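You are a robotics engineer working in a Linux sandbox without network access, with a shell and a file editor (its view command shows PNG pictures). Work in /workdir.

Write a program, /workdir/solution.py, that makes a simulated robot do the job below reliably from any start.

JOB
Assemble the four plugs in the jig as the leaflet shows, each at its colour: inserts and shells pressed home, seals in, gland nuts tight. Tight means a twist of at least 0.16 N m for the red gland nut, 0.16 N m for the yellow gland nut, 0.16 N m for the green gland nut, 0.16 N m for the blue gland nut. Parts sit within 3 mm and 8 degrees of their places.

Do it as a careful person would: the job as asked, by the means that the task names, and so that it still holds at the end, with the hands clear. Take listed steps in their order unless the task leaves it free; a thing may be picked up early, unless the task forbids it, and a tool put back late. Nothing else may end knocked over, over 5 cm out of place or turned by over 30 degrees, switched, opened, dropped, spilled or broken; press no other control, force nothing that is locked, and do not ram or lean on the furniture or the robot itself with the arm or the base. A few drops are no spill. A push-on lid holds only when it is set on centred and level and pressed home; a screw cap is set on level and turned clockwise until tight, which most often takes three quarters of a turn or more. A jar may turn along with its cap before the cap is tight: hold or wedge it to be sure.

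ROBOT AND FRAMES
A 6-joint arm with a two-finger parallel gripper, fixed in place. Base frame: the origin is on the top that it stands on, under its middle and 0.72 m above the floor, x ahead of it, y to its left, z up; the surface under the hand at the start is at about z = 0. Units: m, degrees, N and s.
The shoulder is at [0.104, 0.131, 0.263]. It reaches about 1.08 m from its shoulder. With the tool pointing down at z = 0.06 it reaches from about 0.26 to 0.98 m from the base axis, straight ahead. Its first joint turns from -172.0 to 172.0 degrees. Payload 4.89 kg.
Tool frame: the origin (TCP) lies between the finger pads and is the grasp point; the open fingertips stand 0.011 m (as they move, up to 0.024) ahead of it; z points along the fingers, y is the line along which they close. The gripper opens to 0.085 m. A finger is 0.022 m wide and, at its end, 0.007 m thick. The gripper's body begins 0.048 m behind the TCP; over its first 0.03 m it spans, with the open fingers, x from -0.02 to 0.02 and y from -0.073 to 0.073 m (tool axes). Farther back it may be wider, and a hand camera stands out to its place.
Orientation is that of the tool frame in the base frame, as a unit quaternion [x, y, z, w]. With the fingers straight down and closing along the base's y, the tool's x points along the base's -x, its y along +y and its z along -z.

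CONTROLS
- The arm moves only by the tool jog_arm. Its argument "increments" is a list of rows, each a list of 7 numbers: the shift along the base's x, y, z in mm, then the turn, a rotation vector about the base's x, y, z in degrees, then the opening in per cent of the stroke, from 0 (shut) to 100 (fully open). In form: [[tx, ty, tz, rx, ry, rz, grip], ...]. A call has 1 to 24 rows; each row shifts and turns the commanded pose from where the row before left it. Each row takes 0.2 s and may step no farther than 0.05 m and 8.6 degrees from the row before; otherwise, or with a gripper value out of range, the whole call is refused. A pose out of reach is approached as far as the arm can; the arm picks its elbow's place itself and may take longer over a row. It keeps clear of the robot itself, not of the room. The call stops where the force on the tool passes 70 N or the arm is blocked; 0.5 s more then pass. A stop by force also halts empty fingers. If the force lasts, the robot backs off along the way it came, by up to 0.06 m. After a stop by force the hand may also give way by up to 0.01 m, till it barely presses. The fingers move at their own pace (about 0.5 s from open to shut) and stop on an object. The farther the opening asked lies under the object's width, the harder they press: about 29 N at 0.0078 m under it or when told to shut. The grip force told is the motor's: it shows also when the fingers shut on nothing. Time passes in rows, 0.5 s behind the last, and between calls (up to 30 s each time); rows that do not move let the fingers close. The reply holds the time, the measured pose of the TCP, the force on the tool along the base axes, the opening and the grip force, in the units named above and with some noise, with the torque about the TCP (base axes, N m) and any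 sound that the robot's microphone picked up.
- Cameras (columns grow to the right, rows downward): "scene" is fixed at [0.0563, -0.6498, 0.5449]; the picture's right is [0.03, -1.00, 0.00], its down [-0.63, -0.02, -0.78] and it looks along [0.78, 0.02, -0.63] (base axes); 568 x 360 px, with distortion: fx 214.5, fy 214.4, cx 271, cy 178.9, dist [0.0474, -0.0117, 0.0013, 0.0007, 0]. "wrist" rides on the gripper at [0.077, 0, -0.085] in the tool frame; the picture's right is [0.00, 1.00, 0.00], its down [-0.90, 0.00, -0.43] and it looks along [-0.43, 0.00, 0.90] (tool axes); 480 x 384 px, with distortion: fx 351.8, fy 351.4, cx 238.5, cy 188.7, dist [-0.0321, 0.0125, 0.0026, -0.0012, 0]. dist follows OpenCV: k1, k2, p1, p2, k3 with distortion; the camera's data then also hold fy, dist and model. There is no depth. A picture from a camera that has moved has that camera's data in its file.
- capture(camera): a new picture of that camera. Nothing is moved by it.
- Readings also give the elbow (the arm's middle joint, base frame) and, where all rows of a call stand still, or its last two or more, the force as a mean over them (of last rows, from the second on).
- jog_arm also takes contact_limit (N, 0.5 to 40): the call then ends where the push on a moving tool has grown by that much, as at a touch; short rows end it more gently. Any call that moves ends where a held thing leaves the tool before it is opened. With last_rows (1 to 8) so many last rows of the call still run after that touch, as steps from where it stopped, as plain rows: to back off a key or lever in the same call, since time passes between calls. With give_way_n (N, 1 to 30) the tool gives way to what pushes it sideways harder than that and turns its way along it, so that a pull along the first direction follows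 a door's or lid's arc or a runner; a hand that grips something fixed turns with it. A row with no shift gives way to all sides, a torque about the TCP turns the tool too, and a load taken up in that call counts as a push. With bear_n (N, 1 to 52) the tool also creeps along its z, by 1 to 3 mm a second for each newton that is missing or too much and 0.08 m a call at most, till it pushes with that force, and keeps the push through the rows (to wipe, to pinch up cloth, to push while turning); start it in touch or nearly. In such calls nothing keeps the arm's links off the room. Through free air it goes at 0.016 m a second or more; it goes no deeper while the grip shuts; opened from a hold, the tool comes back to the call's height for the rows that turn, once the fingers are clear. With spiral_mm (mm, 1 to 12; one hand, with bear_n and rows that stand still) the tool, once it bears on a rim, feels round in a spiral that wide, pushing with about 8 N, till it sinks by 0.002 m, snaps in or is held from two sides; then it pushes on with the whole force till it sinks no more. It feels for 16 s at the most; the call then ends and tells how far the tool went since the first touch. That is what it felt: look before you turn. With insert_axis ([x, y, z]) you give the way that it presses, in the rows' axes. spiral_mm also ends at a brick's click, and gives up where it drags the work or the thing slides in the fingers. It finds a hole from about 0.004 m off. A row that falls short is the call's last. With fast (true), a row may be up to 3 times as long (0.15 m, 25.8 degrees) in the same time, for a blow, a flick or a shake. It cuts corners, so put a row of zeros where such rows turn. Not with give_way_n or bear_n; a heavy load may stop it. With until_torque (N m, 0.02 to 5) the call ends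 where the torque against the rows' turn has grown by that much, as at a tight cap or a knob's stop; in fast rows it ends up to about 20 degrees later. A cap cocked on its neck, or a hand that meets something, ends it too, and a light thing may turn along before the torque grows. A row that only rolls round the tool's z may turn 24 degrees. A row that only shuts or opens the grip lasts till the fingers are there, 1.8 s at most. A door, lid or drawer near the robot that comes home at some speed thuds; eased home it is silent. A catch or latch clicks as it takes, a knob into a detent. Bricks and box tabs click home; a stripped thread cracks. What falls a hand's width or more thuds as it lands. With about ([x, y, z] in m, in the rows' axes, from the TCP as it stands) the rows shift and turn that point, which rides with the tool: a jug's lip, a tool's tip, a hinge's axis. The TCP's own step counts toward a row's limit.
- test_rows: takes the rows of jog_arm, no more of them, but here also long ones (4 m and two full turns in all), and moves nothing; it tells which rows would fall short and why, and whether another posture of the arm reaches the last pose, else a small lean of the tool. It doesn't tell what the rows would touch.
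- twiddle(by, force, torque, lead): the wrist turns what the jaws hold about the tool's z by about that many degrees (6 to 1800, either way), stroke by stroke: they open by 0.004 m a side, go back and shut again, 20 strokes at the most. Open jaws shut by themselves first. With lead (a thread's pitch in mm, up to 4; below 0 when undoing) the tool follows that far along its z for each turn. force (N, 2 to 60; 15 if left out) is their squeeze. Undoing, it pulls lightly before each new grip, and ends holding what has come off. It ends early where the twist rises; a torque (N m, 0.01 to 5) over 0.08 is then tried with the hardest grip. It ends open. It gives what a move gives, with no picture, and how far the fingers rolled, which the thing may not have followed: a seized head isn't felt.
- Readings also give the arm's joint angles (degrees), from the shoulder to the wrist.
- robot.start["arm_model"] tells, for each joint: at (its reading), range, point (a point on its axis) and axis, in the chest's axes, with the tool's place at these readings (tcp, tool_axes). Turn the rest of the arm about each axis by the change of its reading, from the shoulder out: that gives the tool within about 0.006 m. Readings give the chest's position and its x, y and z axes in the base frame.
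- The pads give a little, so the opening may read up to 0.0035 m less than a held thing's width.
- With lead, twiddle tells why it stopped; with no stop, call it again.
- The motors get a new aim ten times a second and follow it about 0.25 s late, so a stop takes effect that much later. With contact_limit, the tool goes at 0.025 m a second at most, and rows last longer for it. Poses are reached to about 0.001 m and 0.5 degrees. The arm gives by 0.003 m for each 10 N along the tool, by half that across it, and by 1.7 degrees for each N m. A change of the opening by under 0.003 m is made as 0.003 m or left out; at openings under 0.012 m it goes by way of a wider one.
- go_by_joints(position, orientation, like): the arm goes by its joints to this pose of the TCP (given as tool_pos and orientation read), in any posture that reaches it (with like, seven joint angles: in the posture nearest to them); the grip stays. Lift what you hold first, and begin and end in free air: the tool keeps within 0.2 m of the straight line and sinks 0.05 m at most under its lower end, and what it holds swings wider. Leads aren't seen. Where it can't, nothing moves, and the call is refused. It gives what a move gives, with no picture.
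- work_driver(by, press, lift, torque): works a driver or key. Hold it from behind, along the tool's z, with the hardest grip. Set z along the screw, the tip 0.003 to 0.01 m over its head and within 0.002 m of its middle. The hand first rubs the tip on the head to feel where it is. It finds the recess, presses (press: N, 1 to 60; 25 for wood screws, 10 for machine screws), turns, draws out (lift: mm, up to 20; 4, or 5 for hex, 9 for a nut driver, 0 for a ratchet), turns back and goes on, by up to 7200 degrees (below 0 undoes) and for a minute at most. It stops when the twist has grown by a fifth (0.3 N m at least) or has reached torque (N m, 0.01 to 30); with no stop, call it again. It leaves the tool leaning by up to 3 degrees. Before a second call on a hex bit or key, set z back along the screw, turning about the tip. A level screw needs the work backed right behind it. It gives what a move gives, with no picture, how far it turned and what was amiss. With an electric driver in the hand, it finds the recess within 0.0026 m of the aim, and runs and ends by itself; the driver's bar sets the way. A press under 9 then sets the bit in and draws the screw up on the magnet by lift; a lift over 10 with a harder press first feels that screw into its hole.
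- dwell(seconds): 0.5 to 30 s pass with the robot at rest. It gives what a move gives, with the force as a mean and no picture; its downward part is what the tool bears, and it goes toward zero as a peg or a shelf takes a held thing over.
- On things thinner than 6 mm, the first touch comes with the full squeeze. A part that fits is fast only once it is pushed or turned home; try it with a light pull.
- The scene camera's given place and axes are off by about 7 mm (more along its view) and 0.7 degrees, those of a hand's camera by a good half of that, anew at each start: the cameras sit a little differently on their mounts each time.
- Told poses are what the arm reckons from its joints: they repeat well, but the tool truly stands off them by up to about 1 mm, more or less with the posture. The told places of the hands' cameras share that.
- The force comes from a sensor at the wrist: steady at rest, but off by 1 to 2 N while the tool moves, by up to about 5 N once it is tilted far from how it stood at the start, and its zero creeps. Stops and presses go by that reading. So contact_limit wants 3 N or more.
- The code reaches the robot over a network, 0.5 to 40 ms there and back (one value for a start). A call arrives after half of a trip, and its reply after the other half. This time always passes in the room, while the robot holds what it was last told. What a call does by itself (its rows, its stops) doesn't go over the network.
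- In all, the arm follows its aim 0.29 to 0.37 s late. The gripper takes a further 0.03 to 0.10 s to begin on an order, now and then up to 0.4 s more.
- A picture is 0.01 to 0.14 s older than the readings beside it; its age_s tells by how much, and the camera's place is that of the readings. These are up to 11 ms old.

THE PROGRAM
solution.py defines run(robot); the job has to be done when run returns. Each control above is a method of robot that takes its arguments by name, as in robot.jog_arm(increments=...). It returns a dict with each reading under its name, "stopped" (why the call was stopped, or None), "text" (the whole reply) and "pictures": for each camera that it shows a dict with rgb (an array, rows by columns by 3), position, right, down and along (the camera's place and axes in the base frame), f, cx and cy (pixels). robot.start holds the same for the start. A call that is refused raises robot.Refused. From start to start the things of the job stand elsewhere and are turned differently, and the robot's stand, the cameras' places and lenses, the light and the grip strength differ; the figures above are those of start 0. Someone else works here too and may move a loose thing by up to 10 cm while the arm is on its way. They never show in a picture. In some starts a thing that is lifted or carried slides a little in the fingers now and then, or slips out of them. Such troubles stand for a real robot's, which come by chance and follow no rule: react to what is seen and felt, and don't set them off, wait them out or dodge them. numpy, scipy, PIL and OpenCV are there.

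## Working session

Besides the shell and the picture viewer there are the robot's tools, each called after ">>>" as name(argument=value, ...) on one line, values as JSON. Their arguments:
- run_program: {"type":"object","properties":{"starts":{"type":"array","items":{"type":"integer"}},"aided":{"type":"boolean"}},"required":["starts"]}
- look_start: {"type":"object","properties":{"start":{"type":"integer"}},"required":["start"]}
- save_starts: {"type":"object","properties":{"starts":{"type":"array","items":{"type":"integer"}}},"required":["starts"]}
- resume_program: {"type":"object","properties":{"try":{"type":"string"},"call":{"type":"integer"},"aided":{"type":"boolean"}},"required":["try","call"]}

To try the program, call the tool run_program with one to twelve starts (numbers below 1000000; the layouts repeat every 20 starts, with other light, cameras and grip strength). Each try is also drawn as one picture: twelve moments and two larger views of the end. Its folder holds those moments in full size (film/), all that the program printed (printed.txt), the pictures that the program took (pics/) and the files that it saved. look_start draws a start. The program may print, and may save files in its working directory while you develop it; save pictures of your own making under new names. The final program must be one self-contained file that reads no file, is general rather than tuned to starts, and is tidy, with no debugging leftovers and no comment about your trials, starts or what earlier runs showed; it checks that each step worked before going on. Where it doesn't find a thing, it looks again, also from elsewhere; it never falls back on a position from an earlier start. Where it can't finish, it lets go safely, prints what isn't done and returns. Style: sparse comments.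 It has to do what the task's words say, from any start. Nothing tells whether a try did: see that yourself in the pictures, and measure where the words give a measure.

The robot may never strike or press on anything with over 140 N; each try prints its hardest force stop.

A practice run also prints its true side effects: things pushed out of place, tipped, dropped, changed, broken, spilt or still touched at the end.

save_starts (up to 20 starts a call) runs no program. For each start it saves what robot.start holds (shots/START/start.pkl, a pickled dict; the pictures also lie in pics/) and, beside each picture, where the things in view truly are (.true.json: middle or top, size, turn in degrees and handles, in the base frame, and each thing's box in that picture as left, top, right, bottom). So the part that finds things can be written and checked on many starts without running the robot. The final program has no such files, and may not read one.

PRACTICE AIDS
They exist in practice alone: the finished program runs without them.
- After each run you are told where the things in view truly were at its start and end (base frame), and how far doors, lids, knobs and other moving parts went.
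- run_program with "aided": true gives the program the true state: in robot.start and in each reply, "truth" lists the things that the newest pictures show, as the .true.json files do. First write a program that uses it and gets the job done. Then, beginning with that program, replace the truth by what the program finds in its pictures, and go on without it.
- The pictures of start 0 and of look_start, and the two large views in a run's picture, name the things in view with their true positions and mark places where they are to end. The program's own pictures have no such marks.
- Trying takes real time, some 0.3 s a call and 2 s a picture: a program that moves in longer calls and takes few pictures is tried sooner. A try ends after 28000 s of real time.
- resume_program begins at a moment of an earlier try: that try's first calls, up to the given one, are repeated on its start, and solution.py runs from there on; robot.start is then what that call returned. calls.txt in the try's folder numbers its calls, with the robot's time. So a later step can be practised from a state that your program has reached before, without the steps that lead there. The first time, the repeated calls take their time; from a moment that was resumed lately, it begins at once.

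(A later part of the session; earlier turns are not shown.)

```bash
cd /workdir; cat src/40_parts.py src/45_fit.py
```

```text
# ---------------------------------------------------------------- the parts' shapes

RADIALS = rot_z(np.arange(0, 360, 15))[:, :, 0]


def spread(a, b, step=1.2):
    count = max(1, int(round(np.linalg.norm(b - a) / step)))
    return a + (np.arange(count)[:, None] + 0.5) / count * (b - a)


class Lathe:
    """A round solid; its section runs counter-clockwise through (radius, z)."""

    def __init__(self, section, x=0.0):
        self.section, self.offset = np.array(section, float), np.array([x, 0.0, 0.0])
        steps = np.roll(self.section, -1, 0) - self.section
        self.normals = unit(steps[:, ::-1] * [1, -1])
        self.map = np.zeros((480, 240), np.uint8)
        cv2.fillPoly(self.map, [((self.section + [0, 30]) * 8).round().astype(np.int32)], 1)
        rings = [RADIALS * r + z * UP + self.offset for r, z in self.section]
        self.pieces = [np.r_[a, b] for a, b, step in zip(rings, rings[1:], steps) if step[1] > 0]

    def inside(self, points):
        q = points - self.offset
        rows, columns = ((q[..., 2] + 30) * 8).round().astype(int), (np.hypot(q[..., 0], q[..., 1]) * 8).round().astype(int)
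        return self.map[rows.clip(0, 479), columns.clip(0, 239)] > 0

    def edges(self, eye):
        eye = eye - self.offset
        for i, ((r, z), normal) in enumerate(zip(self.section, self.normals)):
            if r > 0:
                count = int(2 * np.pi * r / 1.2)
                frames = rot_z(np.arange(count) * 360 / count)
                ring = frames[:, :, 0] * r + z * UP
                facing = [((frames[:, :, 0] * n[0] + n[1] * UP) * (eye - ring)).sum(1) for n in (self.normals[i - 1], normal)]
                shows = (facing[0] * facing[1] < 0) | (self.normals[i - 1] @ normal < 0.5)
                yield ring[shows] + self.offset, frames[shows, :, 1]
            if normal[0] > 0.05:
                cosine = (r - normal[1] * (eye[2] - z) / normal[0]) / max(np.hypot(*eye[:2]), 1e-6)
                for side in (-1, 1) if abs(cosine) < 1 else ():
                    radial = rot_z(bearing(eye) + side * np.degrees(np.arccos(cosine)))[:, 0]
                    a, b = (radial * radius + height * UP for radius, height in self.section[[i, (i + 1) % len(self.section)]])
                    yield spread(a, b) + self.offset, np.tile(unit(b - a), (len(spread(a, b)), 1))


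class Box:
    def __init__(self, centre, half):
        self.centre, self.half = np.array(centre, float), np.array(half, float)
        self.pieces = [self.centre + grid([-1, 1], [-1, 1], [-1, 1]) * self.half]

    def inside(self, points):
        return (np.abs(points - self.centre) < self.half).all(-1)

    def edges(self, eye):
        for a, b in itertools.combinations(self.pieces[0], 2):
            if np.count_nonzero(a - b) == 1:
                yield spread(a, b), np.tile(unit(b - a), (len(spread(a, b)), 1))


class Shape:
    """A part about the middle of its bounding box, z up as it sits in the plug."""

    def __init__(self, name, body, extras=()):
        self.name, self.body, self.solids = name, body, [body, *extras]
        self.pieces = [piece for solid in self.solids for piece in solid.pieces]
        self.hull = np.unique(np.concatenate(self.pieces).round(2), axis=0)
        self.radius = np.linalg.norm(self.hull, axis=1).max()
        self.width = 2 * self.hull[:, 0].max()
        self.half_height = round(self.hull[:, 2].max())
        self.middle = np.average([piece.mean(0) for piece in body.pieces], 0, [np.ptp(piece, axis=0).prod() for piece in body.pieces])

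    def edges(self, eye, solids=None):
        """Points of the outline and creases that show from the eye, with their directions."""
        points, directions = (np.concatenate(items) for items in zip(*(edge for solid in solids or self.solids for edge in solid.edges(eye))))
        sight = points[:, None] + unit(eye - points)[:, None] * np.r_[0.6, 1.2, np.arange(2, 46, 1.5)][:, None]
        outward = unit(points * [1, 1, 0]) * 0.15
        hidden = np.any([solid.inside(sight + outward[:, None]) for solid in self.solids], 0).any(1)
        return points[~hidden], directions[~hidden]


INSERT = Shape("insert", Lathe([(0, -2.6), (18.4, -2.6), (18.5, 1.3), (15.5, 1.3), (15.5, 11.9), (0, 11.9)]), [
    *(Lathe([(0, -22), (1, -22), (1.9, -20), (1.9, -2.6), (0, -2.6)], x) for x in (-PIN_X, PIN_X)),
    *(Box((x, 0, 16), (2.9, 3.95, 4.05)) for x in (-PIN_X, PIN_X)),
    *(Lathe([(0, 20), (2.15, 20), (2.15, 21.8), (0, 21.8)], x) for x in (-PIN_X, PIN_X)),
    Box((0, 0, 16.3), (0.75, 3.75, 4.4))])
SHELL = Shape("shell", Lathe([(16, -21.7), (18.45, -21.7), (18.7, -18), (18.7, 4.7), (17.7, 7.9), (12, 12), (10.1, 14.2),
                              (9.7, 21.7), (6.9, 21.7), (6.9, 8), (16, 2)]))
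NUT = Shape("gland nut", Lathe([(10, -10.6), (13.5, -10.6), (13.9, -7), (13.9, 7), (13, 11), (4.7, 11), (4.7, 8.3), (10, 8.3)]))
SEAL = Shape("seal", Lathe([(3.6, -8.6), (6.25, -8.6), (6.55, -6.5), (6.55, 6.5), (6.25, 8.6), (3.6, 8.6)]))
BLOCK = Shape("block", Box((0, 0, 0), (BLOCK_HALF, BLOCK_HALF, BLOCK_HEIGHT / 2)))


class Part:
    """A part; its pose is None while it is in the hand or not found."""

    def __init__(self, shape, colour):
        self.shape, self.colour = shape, colour
        self.pose, self.station, self.tries = None, None, 0
        self.rests, self.failed_grasps = [], []

    def __str__(self):
        return self.shape.name if self.shape is SEAL else f"{self.colour} {self.shape.name}"

    @property
    def centre(self):
        return self.pose.p

    def solids(self):
        return [self.pose.to_world(piece) for piece in self.shape.pieces]

    def hull(self):
        return self.pose.to_world(self.shape.hull)


# ---------------------------------------------------------------- finding parts in pictures

def edge_pixels(shape, pose, view, solids=None):
    """The shape's visible edge points, their pixels and their normals in the picture."""
    points, directions = shape.edges(pose.to_local(view.camera.p), solids)
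    pixels = view.project(pose.to_world(points))
    along = view.project(pose.to_world(points + directions)) - pixels
    keep = (sample(view.clear, pixels) > 0.99) & (np.linalg.norm(along, axis=1) > 0.3 * view.scale(pose.p))
    return points[keep], pixels[keep], unit(along[keep])[:, ::-1] * [1, -1]


def edge_profiles(view, pixels, normals, reach):
    """Offsets along the normals, and the contrast there."""
    offsets = np.arange(-np.ceil(2 * reach) - 1, np.ceil(2 * reach) + 2) / 2
    spots = pixels[:, None] + normals[:, None] * offsets[:, None]
    tones = sum(sample(view.tone, spots + normals[:, None, ::-1] * [side, -side]) for side in (-1, 0, 1)) / 3
    return offsets[1:-1], np.linalg.norm(tones[:, 2:] - tones[:, :-2], axis=-1)


def edge_support(shape, pose, views, solids=None):
    """The share of the shape's edges that the pictures bear out."""
    found = []
    for view in views:
        offsets, contrast = edge_profiles(view, *edge_pixels(shape, pose, view, solids)[1:], 2.5)
        near = contrast[:, np.abs(offsets) <= 0.5].max(1, initial=0)
        found.append(ramp(near, 0.15, 0.7) * ramp(near / (contrast.max(1, initial=0) + 1e-6), 0.5, 0.9))
    return np.concatenate(found).sum() / (sum(map(len, found)) + 10)


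def fit_edges(shape, pose, views, freedom, axes=None, reach=2.5, solids=None):
    """Moves the shape onto the pictures' edges. Freedom is how far it may shift (mm) and turn (degrees) in these axes."""
    axes = np.eye(3) if axes is None else axes
    start, x, freedom = pose, np.zeros(6), np.maximum(np.array(freedom, float), 1e-3)

    def moved(x):
        return Pose(from_rotvec(axes @ x[3:]) @ start.R, start.p + axes @ x[:3])

    for spread_mm in np.geomspace(reach, 0.2, 9):
        pose, nudged = moved(x), [moved(x + 0.1 * step) for step in np.eye(6)]
        normal_matrix, pull = np.diag(freedom ** -2), -x * freedom ** -2
        for view in views:
            width = max(spread_mm * view.scale(pose.p), 0.6)
            points, pixels, normals = edge_pixels(shape, pose, view, solids)
            offsets, contrast = edge_profiles(view, pixels, normals, 2.5 * width + 0.5)
            left, middle, right = contrast[:, :-2], contrast[:, 1:-1], contrast[:, 2:]
            peak = (middle >= left) & (middle > right)
            where = offsets[1:-1] + 0.25 * (left - right) / np.where(peak, left - 2 * middle + right, -1e9)
            chance = peak * ramp(middle, 0.15, 1.5) * np.exp(-0.5 * (where / width) ** 2)
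            errors = (chance * where).sum(1) / (chance.sum(1) + 1e-9)
            weights = chance.sum(1) / (chance.sum(1) + 0.25) / (3 * width) ** 2
            slopes = np.array([((view.project(other.to_world(points)) - pixels) * normals).sum(1) / 0.1 for other in nudged])
            normal_matrix += (slopes * weights) @ slopes.T
            pull += (slopes * weights) @ errors
        x = x + np.linalg.solve(normal_matrix, pull)
    return moved(x)


def slide(shape, colour, pose, views, shifts):
    """The pose after the shift at which the body's edges lie best on the rim of something of this colour."""
    score = 0
    for view in views:
        _, pixels, normals = edge_pixels(shape, pose, view, [shape.body])
        moves = (view.project(pose.p + shifts) - view.project(pose.p))[:, None]
        step = normals * max(0.7, 0.6 * view.scale(pose.p))
        contrast = np.linalg.norm(sample(view.tone, pixels + moves + step) - sample(view.tone, pixels + moves - step), axis=-1)
        inward = unit(view.project(pose.to_world(shape.middle)) - pixels) * 1.5 * view.scale(pose.p)
        tinted = sample(view.shade(colour), pixels + moves + inward)
        score += (ramp(contrast, 0.2, 1.5) * (0.4 + tinted)).sum(1) / (len(pixels) + 10)
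    return pose.shifted(shifts[np.argmax(score)])


class Blot:
    """The patch of one colour that a view shows round a point."""

    def __init__(self, view, colour, point, radius):
        self.view = view
        scale = view.scale(point)
        self.zoom = min(1.0, 28 / (radius * scale))
        half = int(1.3 * radius * scale * self.zoom) + 3
        self.corner = view.project(point) - half / self.zoom
        pixels = self.corner + grid(*2 * [np.arange(2 * half + 1)]).reshape(2 * half + 1, -1, 2)[..., ::-1] / self.zoom
        others = np.max([sample(view.shade(other), pixels) for other in COLOURS if other != colour], 0)
        clear = sample(view.clear, pixels) > 0.5
        mask = (sample(view.shade(colour), pixels) > 0.5) & clear
        labels = ndimage.label(ndimage.binary_fill_holes(ndimage.binary_closing(mask, iterations=1)))[0]
        distance = np.linalg.norm(pixels - view.project(point), axis=-1) / (radius * scale)
        counts = np.bincount(labels[distance < 0.6], minlength=2)[1:]
        self.mask = np.isin(labels, 1 + np.flatnonzero(counts > 0.2 * counts.max())) & (distance < 1.3)
        self.counts = clear & ((others < 0.5) | self.mask)
        self.whole = clear[distance < 0.9].mean()
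        self.centre = pixels[self.mask].mean(0) if self.mask.any() else view.project(point)

    def draw(self, pose, pieces, grow):
        drawn = np.zeros(self.mask.shape, np.uint8)
        for piece in pieces:
            outline = (self.view.project(pose.to_world(piece)) - self.corner) * self.zoom
            outline += grow * unit(outline - outline.mean(0))
            cv2.fillConvexPoly(drawn, cv2.convexHull((outline * 16).round().astype(np.int32)), 1, shift=4)
        return drawn > 0

    def overlap(self, shape, pose, with_metal=False):
        counts = self.counts
        if with_metal:
            counts = counts & ~self.draw(pose, shape.pieces[len(shape.body.pieces):], 0.5)
        drawn = self.draw(pose, shape.body.pieces, -0.5)
        return (drawn & self.mask & counts).sum() / max(((drawn | self.mask) & counts).sum(), 1)


def crossing(views, pixels, near):
    """The point where the pixels' rays meet."""
    matrix, vector = 0.003 * np.eye(3), 0.003 * near
    for view, pixel in zip(views, pixels):
        ray = view.rays(pixel)
        across = np.eye(3) - np.outer(ray, ray)
        matrix, vector = matrix + across, vector + across @ view.camera.p
    return np.linalg.solve(matrix, vector)


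def sightings(views, colours, cells):
    """For each colour, the cells on which the views agree that something of that colour stands there."""
    seen, votes = np.zeros(cells.shape[:-1]), {colour: np.zeros(cells.shape[:-1]) for colour in colours}
    for view in views:
        pixels = view.project(cells)
        weight = sample(view.clear, pixels) * ramp(np.linalg.norm(cells - view.camera.p, axis=-1), 750, 450)
        seen += weight
        for colour in colours:
            votes[colour] += weight * sample(view.shade(colour), pixels)
    found = {}
    for colour in colours:
        blur = 0.8 if colour == "black" else 1.8
        share = ndimage.gaussian_filter(votes[colour] / np.maximum(seen, 1.3), (0, blur, blur))
        peaks = (share == ndimage.maximum_filter(share, (5, 5 * blur + 1, 5 * blur + 1))) & (share > 0.3)
        found[colour] = cells[peaks][np.argsort(-share[peaks])]
    return found


def best_views(views, point, radius, count=4):
    """Near views that show the point whole, from different sides."""
    rim = point + radius * np.r_[np.eye(3), -np.eye(3)]
    left = [view for view in views if view.at(view.clear, rim).mean() > 0.6]
    chosen = []
    while left and len(chosen) < count:
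        def cost(view):
            sight = view.camera.p - point
            alike = max((unit(sight) @ unit(other.camera.p - point) for other in chosen), default=0)
            return np.linalg.norm(sight) * (2 - view.at(view.clear, rim).min() + ramp(alike, 0.85, 1))
        chosen.append(min(left, key=cost))
        left.remove(chosen[-1])
    return chosen


SURE, LIKELY = 0.8, 0.66
TILTS = np.array([rot_z(heading) @ rot_y(tilt) for tilt in (0, 49, 78, 106, 142, 180) for heading in np.arange(0, 360 if tilt % 180 else 1, 24)])


def rest_gap(shape, pose):
    """How far a pose is from resting on the bench, the block or the jig."""
    low = pose.to_world(shape.hull)[:, 2].min()
    if shape is INSERT and -1 < low < 25 and slant(pose.axis) < 60:
        return 0.0
    return max(min(abs(low), abs(low - 25)) - 1.5, 0.0)


def blots_of(colour, point, radius, views):
    for _ in range(3):
        blots = [Blot(view, colour, point, max(radius, 12)) for view in views]
        whole = [blot for blot in blots if blot.whole > 0.97 and blot.mask.any()] or blots
        point = crossing([blot.view for blot in whole], [blot.centre for blot in whole], point)
    return point, blots


def likeness(shape, colour, pose, views):
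    """How well the pictures show this part in this pose, up to 1."""
    blots = [Blot(view, colour, pose.to_world(shape.middle), max(shape.radius, 12)) for view in views]
    overlaps = [blot.overlap(shape, pose, with_metal=True) for blot in blots]
    return 0.25 * (np.mean(overlaps) + max(overlaps)) + 0.5 * edge_support(shape, pose, views)


def polish(shape, pose, views, tilt):
    pose = fit_edges(shape, pose, views, [4, 4, 4, tilt, tilt, 0], pose.R, 1.5, [shape.body])
    return fit_edges(shape, settle_spin(shape, pose, views), views, [3, 3, 3, 5, 5, 10 * (shape is INSERT)], pose.R, 1.2)


def recognise(shape, colour, point, views, upright_only=False):
    """The pose in which the shape best explains what is seen near a point, and how well (up to 1)."""
    views = best_views(views, point, shape.radius)
    if len(views) < 2:
        return 0.0, None

    def judged(pose):
        return likeness(shape, colour, pose, views) - 0.02 * min(rest_gap(shape, pose), 8) + 0.015 * (slant(pose.axis) < 12), pose

    span = np.arange(-8, 8.1, 1.0)
    standing = Pose(np.eye(3), [*point[:2], shape.half_height])
    results = [judged(polish(shape, slide(shape, colour, standing, views, grid(span, span, [0, 5] if shape is INSERT else [0])), views, 4))]
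    if results[0][0] > SURE or upright_only:
        return results[0]
    point, blots = blots_of(colour, point, shape.radius, views)

    def overlap(pose):
        return np.mean([blot.overlap(shape, pose) for blot in blots])

    guesses = [Pose(R, point - R @ shape.middle) for R in TILTS]
    scores = np.array([overlap(pose) - 0.005 * min(rest_gap(shape, pose), 8) for pose in guesses])
    tried = []
    for i in np.argsort(-scores):
        if scores[i] < max(0.45, scores.max() - 0.15) or len(tried) == 5 or max(results, key=first)[0] > SURE:
            break
        if all(guesses[i].axis @ axis < 0.85 for axis in tried):
            tried.append(guesses[i].axis)
            results.append(judged(polish(shape, climb(overlap, guesses[i], shape.middle, tilting=i > 0), views, 15 if i else 4)))
    return max(results, key=first)


def climb(score, pose, pivot, tilting):
    best = score(pose)
    for size in (2.0, 1.0, 1.0):
        for step in np.r_[np.eye(5), -np.eye(5)] * size:
            if tilting or not step[3:].any():
                R = pose.R @ from_rotvec(4 * np.append(step[3:], 0))
                other = Pose(R, pose.p + (pose.R - R) @ pivot + step[:3])
                value = score(other)
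                if value > best:
                    best, pose = value, other
    return pose


def settle_spin(shape, pose, views):
    """Turns an insert about its axis till its pins and terminals match."""
    if shape is not INSERT:
        return pose
    options = [Pose(pose.R @ rot_z(spin), pose.p) for spin in np.arange(0, 180, 7.5)]
    return max(options, key=lambda option: edge_support(INSERT, option, views, INSERT.solids[1:]))
```

```bash
cd /workdir; cat src/50_bench.py src/60_arm.py
```

```text
# ---------------------------------------------------------------- what stands on the bench

class Bench:
    """A height map laid along the jig; y runs from the jig towards the leaflet and the wall."""
    HALF, COARSE, FINE = np.array([760.0, 560.0]), 5.0, 1.25
    LEVELS = np.r_[np.arange(0, 91, 3), 100, 115, 130, 160, 190, 220, 250, 280]
    UNKNOWN, WALL = 110.0, 415.0
    # The shelf on the wall: its front edge, and the free height under it and its brackets by y.
    SHELF_EDGE, UNDER_SHELF = 193.0, ((245, 395), (605, 425))

    def __init__(self, jig):
        self.jig = jig
        self.frame = Pose(jig.R, jig.p * [1, 1, 0])
        self.local = level_grid((0, 0), self.HALF, self.COARSE, 0)
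        self.cells = self.frame.to_world(self.local)
        self.carved = np.full(self.cells.shape[:2], self.UNKNOWN)
        self.parts, self.block = [], None
        self.leaflet, self.leaflet_half = self.frame @ Pose(np.eye(3), [0, 145, 0]), LEAFLET_HALF + 160
        self.fields = {}

    def changed(self):
        self.fields = {}

    def carved_by(self, views, heights):
        """Whatever lies on a ray that ends on bare bench is free air."""
        heights = heights.copy()
        for view in views:
            bare = cv2.erode((view.shade("bench") * view.clear > 0.5).astype(np.float32), np.ones((3, 3)))
            for z in (0, 12, 25, 40, 60, 80):
                todo = heights > z
                heights[todo] = np.where(view.at(bare, self.cells[todo] + z * UP) > 0.5, z, heights[todo])
        return heights

    def carve(self, views):
        self.carved = self.carved_by(views, self.carved)
        self.changed()

    def match(self, solid, ignored, yaws, outside):
        """Where a footprint fits best: solid within, free round it. Outside tells how far points lie beyond it."""
        around = level_grid((0, 0), (250, 120), self.COARSE, 0)
        guesses = []
        for yaw in yaws:
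            beyond = outside(*(around @ rot_z(yaw)).transpose(2, 0, 1)[:2])
            inner, ring = (cv2.filter2D(np.where(ignored, 0.6, image), -1, where / where.sum())
                           for image, where in ((solid, beyond < 0), (~solid, (beyond > 0) & (beyond < 15))))
            score = inner ** 3 * ring * (np.abs(self.local[..., :2]) < (480, 280)).all(-1)
            guesses.append((score.max(), Pose(self.frame.R @ rot_z(yaw), self.cells[np.unravel_index(score.argmax(), score.shape)])))
        return max(guesses, key=first)

    def find_furnishings(self, views):
        """Places the leaflet by its foot, and the slotted block."""
        heights = self.carved_by(views, np.full(self.carved.shape, self.UNKNOWN))
        x, y = np.moveaxis(self.local[..., :2], -1, 0)
        score, foot = self.match(heights > 0, (y < 100) | (y > 320) | (np.abs(x) > 400), np.arange(-12, 12.1, 0.5),
                                 lambda x, y: np.where(y > 25, 99, np.maximum(np.abs(x) - LEAFLET_HALF, -y)))
        if score > 0.6:
            self.leaflet, self.leaflet_half = foot, LEAFLET_HALF
        ignored = self.covered(self.boxes()[:1], 0) | (from_plate(self.cells) < 70)
        score, pose = self.match(heights > BLOCK_HEIGHT + 1, ignored, np.arange(0, 90, 3.0), lambda x, y: np.maximum(np.abs(x), np.abs(y)) - BLOCK_HALF)
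        views = best_views(views, pose.p, 70, 6)
        if score > 0.45 and views:
            self.block = fit_edges(BLOCK, pose.shifted(BLOCK_HEIGHT / 2 * UP), views, [6, 6, 0.2, 0, 0, 5], reach=4)
        self.changed()

    def behind_leaflet(self, points, margin):
        x, y = np.moveaxis(self.leaflet.to_local(points)[..., :2], -1, 0)
        return np.where(np.abs(x) < self.leaflet_half + margin, np.maximum(y + margin, 0), 0)

    def boxes(self):
        return [(self.jig, JIG_HALF, JIG_HEIGHT)] + ([(self.block, (BLOCK_HALF, BLOCK_HALF), BLOCK_HEIGHT)] if self.block else [])

    def covered(self, boxes, margin):
        return np.any([(np.abs(pose.to_local(self.cells)[..., :2]) < np.add(half, margin)).all(-1) for pose, half, _ in boxes], 0)

    def in_the_open(self, points):
        """Which points lie on the bench, the jig or the block, rather than on the leaflet or the robot."""
        low = ndimage.uniform_filter(((self.carved < 25) | self.covered(self.boxes(), 0)).astype(np.float32), 13)
        is_low = ndimage.map_coordinates(low, (self.to_index(points) * self.FINE / self.COARSE).T, order=0) > 0.3
        return is_low & (self.behind_leaflet(points, 0) < 3) & (from_plate(points) > 20)

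    def is_wedged(self, part):
        """Whether an insert's pins clamp the wall between one of the block's slots and its edge."""
        if part.shape is not INSERT or not self.block or slant(part.pose.axis) > 12 or part.centre[2] > BLOCK_HEIGHT + 9:
            return False
        beyond = np.abs(self.block.to_local(part.pose.to_world([[-PIN_X, 0, 0], [PIN_X, 0, 0]]))[:, :2]).max(1) - BLOCK_HALF
        return beyond.min() < -11 and beyond.max() > -4

    def placed_parts(self):
        return [part for part in self.parts if part.pose is not None]

    def round_about(self, part):
        return np.linalg.norm((self.cells - part.centre)[..., :2], axis=-1) < part.shape.radius + 20

    def strange_things(self, leaflet_margin):
        """Heights of everything but the jig, the block and the parts."""
        heights, y = self.carved.copy(), self.local[..., 1]
        heights[ndimage.binary_opening(heights == self.UNKNOWN, np.ones((20, 20))) & (y > 150)] = LEAFLET_HEIGHT
        heights[self.covered(self.boxes(), 20) | (self.behind_leaflet(self.cells, 25) > 0)] = 0
        for part in self.placed_parts():
            heights[self.round_about(part)] = 0
        heights = np.maximum(heights, np.minimum(LEAFLET_SLOPE * self.behind_leaflet(self.cells, leaflet_margin), LEAFLET_HEIGHT))
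        heights[y > self.WALL] = 999
        return heights

    def to_index(self, points):
        return (self.frame.to_local(points)[..., :2] + self.HALF) / self.FINE

    def heights(self, without):
        size = (2 * self.HALF / self.FINE).astype(int) + 1
        # For a part that has proved hard to get at, the hand may go closer to the leaflet.
        heights = self.strange_things(np.interp(without.tries if without else 0, (1, 3), (10, 2)))
        heights = cv2.resize(heights.astype(np.float32), tuple(size[::-1]), interpolation=cv2.INTER_NEAREST)
        patches = [(pose.to_world(grid([-half[0], half[0]], [-half[1], half[1]], [0])), top) for pose, half, top in self.boxes()]
        patches.append((SHOULDER + 135 * rot_z(np.arange(0, 360, 20))[:, :, 0], 270))
        for part in self.placed_parts():
            if part is not without:
                patches += [(points, points[:, 2].max()) for points in part.solids()]
        for points, top in patches:
            corners = self.to_index(points)[:, ::-1]
            low = np.clip(corners.min(0).astype(int), 0, size[::-1] - 1)
            window = heights[low[1]:max(int(corners[:, 1].max()) + 2, 0), low[0]:max(int(corners[:, 0].max()) + 2, 0)]
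            if window.size:
                stamp = np.zeros(window.shape, np.float32)
                cv2.fillConvexPoly(stamp, cv2.convexHull(((corners - low) * 16).round().astype(np.int32)), float(top), shift=4)
                np.maximum(window, stamp, out=window)
        return heights

    def clearance(self, points, without=None):
        """Level distance from each point to the nearest thing that reaches up to it."""
        if without not in self.fields:
            heights = self.heights(without)
            self.fields = {**dict(list(self.fields.items())[-1:]), without: np.array([
                (4 * self.FINE * cv2.distanceTransform((heights <= level).astype(np.uint8), cv2.DIST_L2, 5).clip(0, 50)).astype(np.uint8)
                for level in self.LEVELS])}
        field = self.fields[without]
        i, j = np.moveaxis(np.clip(self.to_index(points).round().astype(int), 0, np.array(field.shape[1:]) - 1), -1, 0)
        level = np.searchsorted(self.LEVELS, points[..., 2] - 1.5, "right") - 1
        return np.where(level < 0, -1.0, np.minimum(field[level, i, j] / 4 - self.FINE / 2, from_plate(points) - 1))

    def work_spot(self, without):
        """A free and handy place in front of the jig."""
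        spots = self.frame.to_world(grid(np.arange(-200, 201, 20), np.arange(-240, -90, 20), [0]))
        around = np.concatenate([RADIALS * radius + height * UP for radius, height in ((0, 2), (50, 2), (100, 20), (160, 50))])
        free = np.minimum(self.clearance(spots[:, None] + around, without), 30).mean(1)
        free += np.minimum(self.clearance(spots + 2 * UP, without), 50)
        free -= 30 * ramp(Posture(TOOL_DOWN, spots).heading, -88, -103) + np.abs(np.linalg.norm((spots - SHOULDER)[:, :2], axis=1) - 520) / 60
        for earlier in without.rests[:-1]:
            free -= 12 * ramp(np.linalg.norm((spots - earlier.p)[:, :2], axis=1), 120, 0)
        return spots[np.argmax(free)]

    def room(self, R, p, points, without=None):
        """For tool poses, the least clearance of these tool points and of the arm; negative out of reach."""
        posture = Posture(R, p)
        hand = self.clearance(points @ np.swapaxes(R, -1, -2) + p[..., None, :], without).min(-1)
        links = posture.links()
        arm_clear = (self.clearance(links[..., 5:, :] - 58 * UP, without) > 55).all(-1)
        y, z = self.frame.to_local(links)[..., 1] + 60, links[..., 2] + 60
        from_shelf = np.maximum(self.SHELF_EDGE - y, np.interp(y, *self.UNDER_SHELF) - z).min(-1)
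        return np.where(posture.in_reach & arm_clear, np.minimum(hand, from_shelf), -9.0)


# ---------------------------------------------------------------- moving and looking

class Arm:
    """Keeps track of the commanded pose, which the rows of jog_arm build on."""

    def __init__(self, robot):
        self.robot = robot
        self.reply = robot.start
        self.aim, self.aim_known = self.pose, False
        self.asked_gap = self.gap
        self.snaps = self.popped = 0
        self.told_mount = self.mount = self.pose.inverse() @ told_camera(robot.start["pictures"]["wrist"])
        self.bench_tint = None

    @property
    def pose(self):
        return Pose(Rotation.from_quat(self.reply["orientation"]).as_matrix(), 1000 * np.array(self.reply["tool_pos"]))

    @property
    def gap(self):
        return 1000 * self.reply["opening"]

    @property
    def load(self):
        """The force on the tool, and the torque about the vertical."""
        return np.r_[self.reply["force"], self.reply["wrist_torque"][2]]

    @property
    def roll(self):
        return Posture(self.aim.R, self.aim.p).roll

    def note(self, reply):
        """Keeps a reply, and count of the push fits heard to snap in and of those that have popped out."""
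        self.reply = reply
        for sound in re.findall("snap|pop", "".join(re.findall("heard:.*", reply["text"]))):
            self.snaps += sound == "snap"
            self.popped = max(self.popped + (1 if sound == "pop" else -1), 0)

    def rows(self, poses):
        grip = float(np.clip(100 * self.asked_gap / FULL_GAP, 0, 100))
        return [[*(b.p - a.p).tolist(), *to_rotvec(b.R @ a.R.T).tolist(), grip] for a, b in zip([self.aim] + poses, poses)]

    def follow(self, poses, **options):
        """Runs through the poses; tells whether the call ran to its end."""
        for begin in range(0, len(poses), 24):
            chunk = poses[begin:begin + 24]
            self.note(self.robot.jog_arm(increments=self.rows(chunk), **options))
            start, self.aim = self.aim, chunk[-1]
            if self.reply["stopped"] and "contact_limit" in options:
                way = unit(self.aim.p - start.p)
                self.aim, self.aim_known = Pose(self.aim.R, start.p + way * (way @ (self.pose.p - start.p))), False
                return False
            if self.reply["stopped"] or "fall short" in self.reply["text"]:
                self.aim, self.aim_known = self.pose, False
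                return False
        return True

    def line(self, goal, step=45.0, **options):
        return self.follow(straight(self.aim, goal, step), **options)

    def lift(self, by, step=45.0, **options):
        return self.line(self.aim.shifted(by * UP), step, **options)

    def steer(self, point, goal):
        """Moves by what a point of the tool measurably lacks to its goal; the joints' play is not chased."""
        lack = goal - self.pose.to_world(point)
        lack[:2] = unit(lack[:2]) * max(np.linalg.norm(lack[:2]) - 0.4, 0)
        if np.linalg.norm(lack) > 0.15:
            self.line(self.aim.shifted(lack), 10, contact_limit=5)

    def set_gap(self, gap):
        self.asked_gap = gap
        self.follow([self.aim] * 2)

    def anchor(self):
        """Makes the commanded pose exactly known again; the hand has to be in free air."""
        if self.aim_known and np.linalg.norm(self.aim.p - self.pose.p) < 1.3 and np.linalg.norm(to_rotvec(self.aim.R @ self.pose.R.T)) < 0.8:
            return
        try:
            self.note(self.robot.go_by_joints(position=(self.aim.p / 1000).tolist(), like=list(self.reply["joint angles"]),
                                              orientation=Rotation.from_matrix(self.aim.R).as_quat().tolist()))
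            self.aim_known = True
        except self.robot.Refused:
            self.aim = self.pose

    def can_follow(self, poses):
        spread = [poses[i] for i in np.unique(np.linspace(len(poses) - 1, 0, min(len(poses), 24)).round().astype(int))]
        try:
            return "would fall short" not in self.robot.test_rows(increments=self.rows(spread))
        except self.robot.Refused:
            return True

    def picture(self, mask_fingers=True):
        picture = self.robot.capture(camera="wrist")["pictures"]["wrist"]
        tool = Pose(told_camera(picture).R @ self.told_mount.R.T, self.pose.p)
        view = View(picture, tool @ self.mount, self.bench_tint)
        view.tool = tool
        fingers = finger_outline(self.gap) if mask_fingers else []
        return view.without([tool.to_world(np.concatenate(piece)) for finger in fingers for piece in zip(finger, finger[1:])])


def stack(poses):
    return np.array([pose.R for pose in poses]), np.array([pose.p for pose in poses])


class Pilot:
    """Finds free ways over the bench and places to look from."""

    def __init__(self, arm, bench):
        self.arm, self.bench = arm, bench
        self.held, self.in_hand = None, None

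    def outline(self, gap):
        points = hand_points(gap)
        return np.r_[points, self.in_hand.to_world(self.held.shape.hull[::4])] if self.held else points

    def ways(self, a, b):
        """Ways between two poses: direct, over the top, and round by the front of the bench, if need be wide of the leaflet."""
        frame = self.bench.frame
        routes = [[]]
        for front, wide in ((np.inf, 0), (90, 0), (90, 40), (-60, 0), (-60, 40)):
            for height in (85, 100, 115, 130, 145, 170, 210, 250, 295):
                sides = []
                for end in (a, b):
                    x, y, z = frame.to_local(end.p)
                    x += wide * np.sign(x) * (y > 130)
                    sides.append([Pose(end.R, frame.to_world(p)) for p in ((x, y, max(z, min(height, 145))), (x, min(y, front), max(z, height)))])
                if front == np.inf and height < 200:
                    routes += [sides[0][1:], sides[1][1:]]
                routes.append(sides[0] + sides[1][::-1])
        for route in routes:
            stops = [a] + route + [b]
            legs = [swing(s, t) for s, t in zip(stops, stops[1:]) if np.abs(s.p - t.p).max() + np.abs(s.R - t.R).max() > 1e-6]
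            if all(legs):
                yield sum(legs, [])

    def way_to(self, goal, gap):
        points = self.outline(gap)
        start = self.arm.aim
        ends = self.bench.room(*stack([start, goal]), points)
        tight, refusals = [], 0
        for way in self.ways(start, goal):
            if not way:
                return [goal]
            R, p = stack([pose for s, t in zip([start] + way, way) for pose in straight(s, t, 16, 4)])
            travelled = [np.linalg.norm((p - end.p)[:, :2], axis=1) + 2 * np.linalg.norm(to_rotvec(R @ end.R.T), axis=1) for end in (start, goal)]
            room = self.bench.room(R, p - np.minimum(np.min(travelled, 0) / 5, 12)[:, None] * UP, points)
            allowed = np.min([end - 1.5 + 0.1 * t for end, t in zip(ends, travelled)], 0)
            if (room >= np.minimum(allowed, 15)).all():
                if self.arm.can_follow(way):
                    return way
                refusals += 1
                if refusals == 3:
                    return None
            elif (room >= np.minimum(allowed, 5)).all():
                tight.append(way)
        return next((way for way in tight[:3] if self.arm.can_follow(way)), None)

    def go(self, goal, gap=None):
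        """Travels to the goal; tells whether there was a way."""
        arm = self.arm
        way = self.way_to(goal, arm.gap if gap is None else max(gap, arm.gap))
        if way is None:
            return False
        if gap is not None:
            arm.asked_gap = gap
        if not arm.follow(way + [goal]):
            raise Trouble("the arm was stopped on its way: " + str(arm.reply["stopped"]))
        arm.anchor()
        return True

    def look(self, target, distance, slant_wanted=22.0, azimuth=None, unlike=()):
        """A picture of a point from the handiest free place, or None."""
        arm = self.arm
        options = grid(np.arange(0, 360, 15), [8, 22, 32, 42, 52, 62], [1, 1.25, 1.6])
        azimuths, slants, farther = options.T
        sight = arm.mount.R @ unit(np.array([0, -0.1, 1]))
        R = rot_z(azimuths) @ rot_y(np.degrees(np.arctan2(-sight[0], sight[2])) - slants) @ TOOL_DOWN
        rays = R @ sight
        p = target - rays * (distance * farther)[:, None] - R @ arm.mount.p
        cost = np.abs(slants - slant_wanted) / 10 + 6 * (farther - 1) + effort(arm.aim, R, p) / 2 + 2 * Posture(R, p).strain
        if azimuth is not None:
            cost += np.abs(wrap(azimuths - azimuth)) / 8
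        for view in unlike:
            cost += 10 * ramp(np.degrees(np.arccos(np.clip(rays @ unit(target - view.camera.p), -1, 1))), 42, 10)
        cost[self.bench.room(R, p - 10 * UP, self.outline(FULL_GAP)) < 15] = np.inf
        cost[~Posture(R, p).in_reach] = np.inf
        for best in np.argsort(cost)[:6]:
            if np.isfinite(cost[best]) and self.go(Pose(R[best], p[best]), FULL_GAP):
                view = arm.picture()
                self.bench.carve([view])
                return view
        return None


def effort(start, R, p):
    """Roughly the seconds that the arm takes from a pose to others."""
    roll = np.abs(Posture(R, p).roll - Posture(start.R, start.p).roll)
    lean = np.degrees(np.arccos(np.clip(R[..., 2] @ start.axis, -1, 1)))
    return np.maximum(np.hypot(roll, lean) / 42, np.linalg.norm(p - start.p, axis=-1) / 240)
```

```bash
cd /workdir; cat src/70_stock.py src/75_grasp.py src/90_job.py
```

```text
# ---------------------------------------------------------------- keeping track of the parts

class Stock:
    """Finds the loose parts, and finds them again when they are no longer where they were."""
    NEAR_SPOTS = ((-170, -90), (-370, -70), (-370, 190), (-170, 210), (170, 190), (370, 170), (370, -70), (170, -130))
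    FAR_SPOTS = ((0, -230), (-280, -220), (-500, 40), (-330, 320), (-270, 60), (0, 110), (270, 40), (330, 320), (520, 100), (330, -220))

    def __init__(self, pilot):
        self.pilot, self.bench = pilot, pilot.bench
        self.parts = [Part(shape, "black" if shape is SEAL else colour) for shape in (INSERT, SHELL, SEAL, NUT) for colour in COLOURS]
        self.bench.parts = self.parts
        self.unfound = set()

    def missing(self):
        return [part for part in self.parts if part.pose is None]

    def put(self, part, pose):
        part.pose = pose
        self.bench.changed()

    def masked(self, views, keep=None):
        hulls = [part.hull() for part in self.bench.placed_parts() if part is not keep]
        return [view.without(hulls, 1) for view in views]

    def survey(self, spots, views):
        for x, y in spots:
            target = self.bench.frame.to_world([x, y, 0]) - SHOULDER * [1, 1, 0]
            target = target * max(1, 300 / np.linalg.norm(target)) + SHOULDER * [1, 1, 0]
            view = self.pilot.look(target, 380, unlike=views[-1:])
            if view:
                views.append(view)

    def take(self, views=()):
        """Looks over the bench for the parts that have no place."""
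        views = list(views)
        self.survey(self.NEAR_SPOTS, views)
        self.bench.find_furnishings(views)
        self.forget_gone(views)
        for spots in ((), self.FAR_SPOTS):
            if self.missing():
                self.survey(spots, views)
                for colour, spot in self.identify(views)[:8]:
                    if any(part.colour == colour for part in self.missing()) and self.is_free(spot):
                        close = []
                        for slant_wanted in (22, 42, 32):
                            close += filter(None, [self.pilot.look(spot, 220, slant_wanted, unlike=close)])
                        self.identify(close, spot)
        self.unfound = set(self.missing())

    def is_free(self, point):
        return all(np.linalg.norm(part.centre - point) > 0.5 * part.shape.radius + 6 for part in self.bench.placed_parts())

    def identify(self, views, near=None):
        """Gives poses to the missing parts that the views show; returns the spots that stay unexplained."""
        centre, half = ((0, 30), (600, 380)) if near is None else (self.bench.frame.to_local(near), (48, 48))
        cells = self.bench.frame.to_world(np.array([level_grid(centre, half, 4, z) for z in (9, 21, 35, 47)]))
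        spots = []
        for colour, points in sightings(views, {part.colour for part in self.missing()}, cells).items():
            spots += [(colour, point) for point in points[self.bench.in_the_open(points)][:30]]
        doubtful = []
        for upright_only in (True, False):
            others, options, doubtful = self.masked(views), [], []
            for colour, spot in spots:
                for shape in {part.shape for part in self.missing() if part.colour == colour} if self.is_free(spot) else ():
                    options.append((*recognise(shape, colour, spot, others, upright_only), shape, colour, spot))
            for quality, pose, shape, colour, spot in sorted(options, key=first, reverse=True):
                wanted = [part for part in self.missing() if (part.shape, part.colour) == (shape, colour)]
                if wanted and quality > (0.72 if upright_only or near is None else LIKELY) and self.is_free(pose.p):
                    self.put(wanted[0], pose)
                elif wanted and not any(other is spot for _, other in doubtful):
                    doubtful.append((colour, spot))
        return doubtful

    def is_gone(self, part, views):
        """Whether the views show something else where the part should be."""
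        spots = part.pose.to_world(np.r_[RADIALS[::3], 0.5 * RADIALS[::3]] * 0.8 * part.shape.width / 2 + part.shape.middle)
        shares = [view.at(view.shade(part.colour), spots).mean() for view in views if view.at(view.clear, spots).min() > 0.99]
        return len(shares) >= 2 and max(shares) < 0.25

    def forget_gone(self, views, keep=None):
        for part in self.bench.placed_parts():
            if part.station is None and part is not keep and self.is_gone(part, self.masked(views, part)):
                self.put(part, None)

    def has_moved(self, part, view):
        return likeness(part.shape, part.colour, part.pose, self.masked([view], part)) < 0.45

    def locate(self, part):
        """Takes close looks at a part till its pose is sure."""
        views, quality = [], 0
        for slant_wanted in (22, 35, 45, 30):
            views += filter(None, [self.pilot.look(part.centre, 190, slant_wanted, unlike=views)])
            if len(views) < 2:
                continue
            quality, pose = recognise(part.shape, part.colour, part.centre, self.masked(views, part))
            if quality > SURE - 0.03 * len(views) + 0.03 or self.is_gone(part, views):
                break
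        if quality < LIKELY:
            self.put(part, None)
            raise Trouble(f"the {part} is not where it was")
        self.put(part, pose)
        self.forget_gone(views, part)


# ---------------------------------------------------------------- choosing grasps

# Where the pads take a part: (height on its axis, width there, offset across the pad, depth behind the fingertip, cost).
HOLDS = {
    INSERT: [(7.5, 31, 0, 4.2, 0), (8, 31, 7, 3, 0.6), (8, 31, -7, 3, 0.6), (-0.6, 37, 0, 6, 0.8), (-0.6, 37, 5, 4.5, 1.1), (-0.6, 37, -5, 4.5, 1.1)],
    SHELL: [(-7, 37.4, 0, 6, 0), (-2, 37.4, 0, 6, 0.2)],
    SEAL: [(4.5, 13, 0, 3, 0), (0, 13, 0, 4, 0.1), (1, 13, 6, 3.5, 0.4), (1, 13, -6, 3.5, 0.4), (5, 13, 7.5, 2.5, 1), (5, 13, -7.5, 2.5, 1)],
    NUT: [(0, 27.8, 0, 6, 0), (2, 27.8, 0, 4, 0.2), (0, 27.8, 6, 5, 0.5), (0, 27.8, -6, 5, 0.5)]}
RESTING_TILTS = {INSERT: (48, 142), SHELL: (0, 90), SEAL: (0, 90), NUT: (0, 90)}
HOME_HEIGHT = {INSERT: 3.0, SHELL: 26.5, SEAL: 49.5, NUT: 50.7}
# How far above its home a part may be let go.
RISES = {INSERT: (1, 5, 9), SHELL: (0,), SEAL: (0, 3), NUT: (6.3,)}
FINGER_PLAY = 6.0
REGRASP_COST = 6.0


class Grasps:
    """Tool poses in a part's frame, closing across its axis."""

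    def __init__(self, shape, pose):
        up = pose.R[2]
        phase = bearing(up) if slant(up) > 20 else 0.0
        spin, lean, index = grid(phase + np.arange(0, 360, 15), np.r_[-170:181:10, -15, 15], range(len(HOLDS[shape]))).T
        height, width, across, depth, cost = np.array(HOLDS[shape], float)[index.astype(int)].T
        R = rot_z(spin) @ rot_y(lean) @ TOOL_DOWN
        contact = np.c_[across, 0 * across, fingertip(width) - depth]
        p = height[:, None] * UP - (R @ contact[..., None])[..., 0]
        keep = np.ones(len(R), bool)
        if shape is INSERT:
            corners = (grid([-11, 11], [0], [0, -30]) + fingertip(31) * UP) @ R.transpose(0, 2, 1) + p[:, None]
            keep = (width > 31) | (corners[..., 2].min(1) > 2.4)
        self.R, self.p, self.width, self.contact = R[keep], p[keep], width[keep], contact[keep]
        self.plain = ((lean == 0) & (index == 0))[keep]
        self.cost = cost[keep] + 0.3 * ~self.plain


class Planner:
    """Plans how a part gets to its station, by way of rests on the bench where one grasp will not do."""

    def __init__(self, bench, part, station):
        self.bench, self.part = bench, part
        shape = part.shape
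        self.grasps = grasps = Grasps(shape, part.pose)
        homes = list(itertools.product(range(0, 360, 180 if shape is INSERT else 15), RISES[shape]))
        self.places = [station @ Pose(rot_z(spin), (HOME_HEIGHT[shape] + rise) * UP) for spin, rise in homes]
        self.values = np.array([0.1 * (rise - RISES[shape][0]) for _, rise in homes])
        self.homes = len(homes)
        self.pick_costs = self.costs([part.pose], grasps.R, grasps.p, grasps.width)[0] + grasps.cost
        usable = grasps.plain | (shape is INSERT)
        self.put_costs = np.full((self.homes, len(usable)), np.inf)
        self.put_costs[:, usable] = self.costs(self.places, grasps.R[usable], grasps.p[usable], grasps.width[usable])
        if self.totals().min() > REGRASP_COST:
            self.add_rests()

    def costs(self, places, R, p, widths):
        """How awkward each grasp is at each place; infinite where the hand does not fit."""
        place_R, place_p = stack(places)
        tool_R, tool_p = place_R[:, None] @ R, p @ place_R.transpose(0, 2, 1) + place_p[:, None]
        tilt, incline = slant(-tool_R[..., 2]), np.abs(90 - slant(tool_R[..., 1]))
        costs = np.full(tilt.shape, np.inf)
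        for width in np.unique(widths):
            chosen = np.argwhere((tilt < 72) & (incline < 26) & (widths == width))
            for i, j in (batch.T for batch in np.array_split(chosen, len(chosen) // 1500 + 1) if len(batch)):
                room = self.bench.room(tool_R[i, j], tool_p[i, j], hand_points(width + FINGER_PLAY), self.part)
                posture = Posture(tool_R[i, j], tool_p[i, j])
                cost = 2.5 * ramp(room, 7, 1) + (tilt[i, j] / 38) ** 2 + incline[i, j] / 10 + 2 * posture.strain + ramp(np.abs(posture.roll), 155, 170)
                costs[i, j] = np.where(room > 1, cost, np.inf)
        return costs

    def totals(self):
        return self.pick_costs + (self.put_costs + self.values[:, None]).min(0)

    def add_rests(self):
        if len(self.places) > self.homes:
            return
        shape, grasps, spot = self.part.shape, self.grasps, self.bench.work_spot(self.part)
        rests, extras = [], []
        for tilt in RESTING_TILTS[shape]:
            rolls = {0: [0], 48: [90, 270], 142: [90, 270]}.get(tilt, range(0, 360, 30))
            for heading, roll, drop in itertools.product(range(0, 360, 30), rolls, (0, 2, 4) if tilt == 0 else (0,)):
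                R = rot_z(heading) @ rot_y(tilt) @ rot_z(roll)
                rests.append(Pose(R, spot + (drop - (shape.hull @ R.T)[:, 2].min()) * UP))
                extras.append(0.6 * drop + 3 * sum(R[:, 2] @ earlier.axis > 0.9 for earlier in self.part.rests))
        costs = self.costs(rests, grasps.R, grasps.p, grasps.width)
        onward = finish = (self.put_costs + self.values[:, None]).min(0)
        for _ in range(3):
            values = REGRASP_COST + np.array(extras) + (costs + grasps.cost + onward).min(1)
            onward = np.minimum(finish, (costs + values[:, None]).min(0))
        self.places += rests
        self.values, self.put_costs = np.r_[self.values, values], np.r_[self.put_costs, costs]

    def picks(self, hand):
        """Grasps in the order of merit, each unlike those before it: (tool pose, width, contact point)."""
        grasps = self.grasps
        R, p = self.part.pose.R @ grasps.R, self.part.pose.to_world(grasps.p)
        fresh = np.ones(len(R), bool)
        for failed in self.part.failed_grasps:
            fresh &= (np.abs(R[:, :, 1] @ failed.R[:, 1]) < 0.98) | (R[:, :, 2] @ failed.axis < 0.9) | (np.linalg.norm(p - failed.p, axis=1) > 12)
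        for attempt in range(14):
            if attempt == 6 or not np.isfinite(self.totals()[fresh]).any():
                self.add_rests()
            totals = np.where(fresh, self.totals() + effort(hand, R, p) / 12, np.inf)
            best = totals.argmin()
            if np.isfinite(totals[best]):
                fresh &= (R * R[best]).sum((1, 2)) < 1 + 2 * np.cos(np.radians(24))
                yield Pose(R[best], p[best]), grasps.width[best], grasps.contact[best]

    def puts(self, hand, in_hand, width):
        """Places for the part as it now sits in the hand, best first: (pose, whether it is the station)."""
        grasp = in_hand.inverse()
        tried = set()
        for _ in range(2):
            costs = self.costs(self.places, grasp.R[None], grasp.p[None], np.array([width]))[:, 0] + self.values
            costs += effort(hand, *stack([place @ grasp for place in self.places])) / 8
            if self.part.shape is not INSERT and slant(-grasp.axis) > 6:
                costs[:self.homes] = np.inf
            for best in [i for i in np.argsort(costs) if i not in tried and np.isfinite(costs[i])][:6]:
                tried.add(best)
                yield self.places[best], best < self.homes
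            self.add_rests()


# ---------------------------------------------------------------- the job

STEPS = (INSERT, SHELL, SEAL, NUT)
LOOKOUTS = (-75, -50, -25, 0, 25, 50)


def lookout(heading):
    """A pose close to the arm's base, clear of the bench's furnishings, from which the hand's camera looks outwards."""
    return Pose(rot_z(heading), SHOULDER * [1, 1, 0]) @ Pose(rot_y(-15) @ TOOL_DOWN, [340, 0, 290])


class Job:
    def __init__(self, robot):
        self.arm = Arm(robot)
        self.pilot = self.bench = self.stock = self.handler = None
        self.stations, self.levels = {}, [-0.4]
        self.done = {colour: 0 for colour in COLOURS}
        self.mishaps = (Trouble, robot.Refused, ValueError, cv2.error)

    def jig_guesses(self):
        """Draws the hand in and looks round; yields sure finds at once, doubtful ones last."""
        arm, doubtful = self.arm, []
        start = np.clip(bearing(arm.aim.p - SHOULDER), LOOKOUTS[0] + 5, LOOKOUTS[-1])
        arm.follow(swing(arm.aim, Pose(rolled(-UP, lookout(start).p, arm.roll), lookout(start).p)))
        for heading in sorted(LOOKOUTS, key=lambda heading: abs(heading - start)):
            arm.follow(swing(arm.aim, lookout(heading)))
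            for score, jig in spot_jig(arm.picture(), SHOULDER + 600 * rot_z(heading)[:, 0], 450, 5)[:1]:
                if score > 0.72:
                    yield jig
                if score > 0.35:
                    doubtful.append((score, jig))
        for _, jig in sorted(doubtful, key=first, reverse=True):
            yield jig

    def measure_jig(self, jig):
        """Looks at the jig from all round; that also tells how the hand's camera truly sits."""
        arm = self.arm
        self.pilot = Pilot(arm, Bench(jig))
        view = self.pilot.look(jig.p, 330, azimuth=bearing(jig.R[:, 1]))
        found = spot_jig(view, jig.p, 300, 3) if view else []
        if not found:
            raise Trouble("the jig is not there")
        jig = self.pilot.bench.jig = found[0][1]
        arm.bench_tint = view.bench_tint
        views, heading = [view], bearing(-arm.aim.R[:, 0]) + arm.roll
        for roll, slant_wanted in [(-135, 22), (-80, 42), (-45, 22), (45, 22), (90, 42), (135, 22)][::-1 if arm.roll > 0 else 1]:
            views += filter(None, [self.pilot.look(jig.p, 270, slant_wanted, heading - roll)])
        jig, arm.mount = calibrate(views, jig, arm.mount)
        return jig, views

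    def get_ready(self):
        for guess in self.jig_guesses():
            try:
                jig, views = self.measure_jig(guess)
                break
            except self.mishaps as trouble:
                print(f"Looking for the jig again: {trouble}.")
        else:
            raise Trouble("the jig was not found")
        self.bench = self.pilot.bench = Bench(jig)
        self.bench.carve(views)
        self.stations = {colour: jig @ Pose(np.eye(3), [STATIONS[i], 0, 0]) for colour, i in station_colours(views, jig).items()}
        self.stock = Stock(self.pilot)
        self.handler = Handler(self.stock)
        self.attempt(self.stock.take, views)

    def count_as_on(self, part, colour, R):
        part.station = colour
        self.stock.put(part, Pose(R, self.stations[colour].p + HOME_HEIGHT[part.shape] * UP))

    def choose(self, shape, colour):
        """The part that goes on a plug next, or is on it already."""
        stock = self.stock
        fitting = [part for part in stock.parts if part.shape is shape and part.colour in (colour, "black") and part.station in (None, colour)]
        if set(stock.missing()) - stock.unfound or all(part.pose is None for part in fitting):
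            stock.take()
        found = [part for part in fitting if part.pose is not None]
        if not found:
            # It may have slipped onto its plug; whether it has is felt next.
            self.count_as_on(fitting[0], colour, self.stations[colour].R)
            return fitting[0]
        return min(found, key=lambda part: (part.station is None, part.tries, np.linalg.norm(part.centre - self.stations[colour].p)))

    def move_on(self, part, colour):
        """Takes a part one stage nearer to its plug; tells whether it snapped home there."""
        handler = self.handler
        self.stock.locate(part)
        if self.bench.is_wedged(part):
            raise Trouble(f"the {part} is wedged in the block")
        planner = Planner(self.bench, part, self.stations[colour])
        grasp = handler.reach(part, planner)
        if grasp is None:
            part.failed_grasps.clear()
            handler.nudge(part)
            raise Trouble(f"there was no room to take the {part}")
        if self.stock.has_moved(part, self.arm.picture()):
            raise Trouble(f"the {part} has moved")
        handler.pick(part, grasp)
        place, is_home = handler.carry(planner)
        if not is_home:
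            part.rests.append(place)
            handler.set_down(place)
            return False
        snaps = self.arm.snaps
        handler.fit(place)
        handler.let_go(ENTRY[part.shape] + 15)
        self.count_as_on(part, colour, place.R)
        return self.arm.snaps == snaps + 1 and not self.arm.popped and part.shape in (INSERT, SHELL)

    def feel(self, part, force, highest):
        """Presses on a part of a plug; returns how far above its place it stands, going by the parts that were felt to be home."""
        level = self.handler.press(part, force)
        height = level - np.median(self.levels)
        if abs(height) < 1.5:
            self.levels.append(level)
        if not -2.2 < height < highest:
            part.station = None
            self.stock.put(part, None)
            raise Trouble(f"the {part} does not sit on its plug")
        return height

    def take_off(self, part, height):
        """Lifts a part that sits askew off its plug, for a fresh start."""
        self.stock.put(part, part.pose.shifted(height * UP))
        planner, part.station = Planner(self.bench, part, self.stations[part.station]), None
        grasp = self.handler.reach(part, planner)
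        if grasp is not None:
            self.handler.pick(part, grasp)

    def fasten(self, nut):
        arm, height, home, in_doubt = self.arm, RISES[NUT][0], nut.pose, False
        for _ in range(5):
            self.stock.put(nut, home.shifted(height * UP))
            twist = self.attempt(Wrench(self.handler, nut).tighten, in_doubt) or 0.0
            self.stock.put(nut, home)
            snaps = arm.snaps
            height = self.feel(nut, 32 if twist > TIGHT else 8, 11)
            in_doubt = twist <= TIGHT or height > 1.4
            if not in_doubt and arm.snaps == snaps and not arm.popped:
                return
        raise Trouble(f"the {nut} does not come tight")

    def install(self, shape, colour):
        part, snapped = self.choose(shape, colour), False
        part.tries += 1
        for _ in range(5):
            if part.station is None:
                snapped = self.move_on(part, colour)
        if part.station is None:
            raise Trouble(f"could not turn the {part} upright")
        if shape is NUT:
            self.fasten(part)
        elif not snapped:
            height = self.feel(part, 12 if shape is SEAL else 32, 25)
            if height > 1.5:
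                self.take_off(part, height)
                raise Trouble(f"the {part} did not go home")
        self.done[colour] += 1

    def attempt(self, step, *arguments):
        try:
            return step(*arguments)
        except self.mishaps as trouble:
            print(f"Trouble: {trouble}.")
            self.recover()
            return None

    def recover(self):
        """Gets the hand empty and into free air."""
        arm, pilot = self.arm, self.pilot
        for _ in range(3):
            if pilot.held and self.handler.is_holding():
                arm.lift(15, 10, contact_limit=10)
                with contextlib.suppress(*self.mishaps):
                    self.handler.put_away()
        pilot.held = None
        arm.set_gap(min(arm.gap + 8, FULL_GAP))
        lowest = arm.aim.to_world(hand_points(arm.gap))[:, 2].min()
        arm.lift(max(110 - lowest, 1), 10, contact_limit=12)

    def assemble(self):
        self.get_ready()
        for stage, shape in enumerate(STEPS):
            for colour in list(np.repeat(COLOURS, 2)) * 4:
                if self.done[colour] == stage:
                    self.attempt(self.install, shape, colour)
        self.arm.lift(60, 10, contact_limit=12)


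def run(robot):
    job = Job(robot)
    try:
        job.assemble()
    except job.mishaps as trouble:
        print(f"Stopped: {trouble}.")
    for colour, count in job.done.items():
        print(f"{colour} plug:", "not done: " + ", ".join(shape.name for shape in STEPS[count:]) if count < len(STEPS) else "assembled")
```

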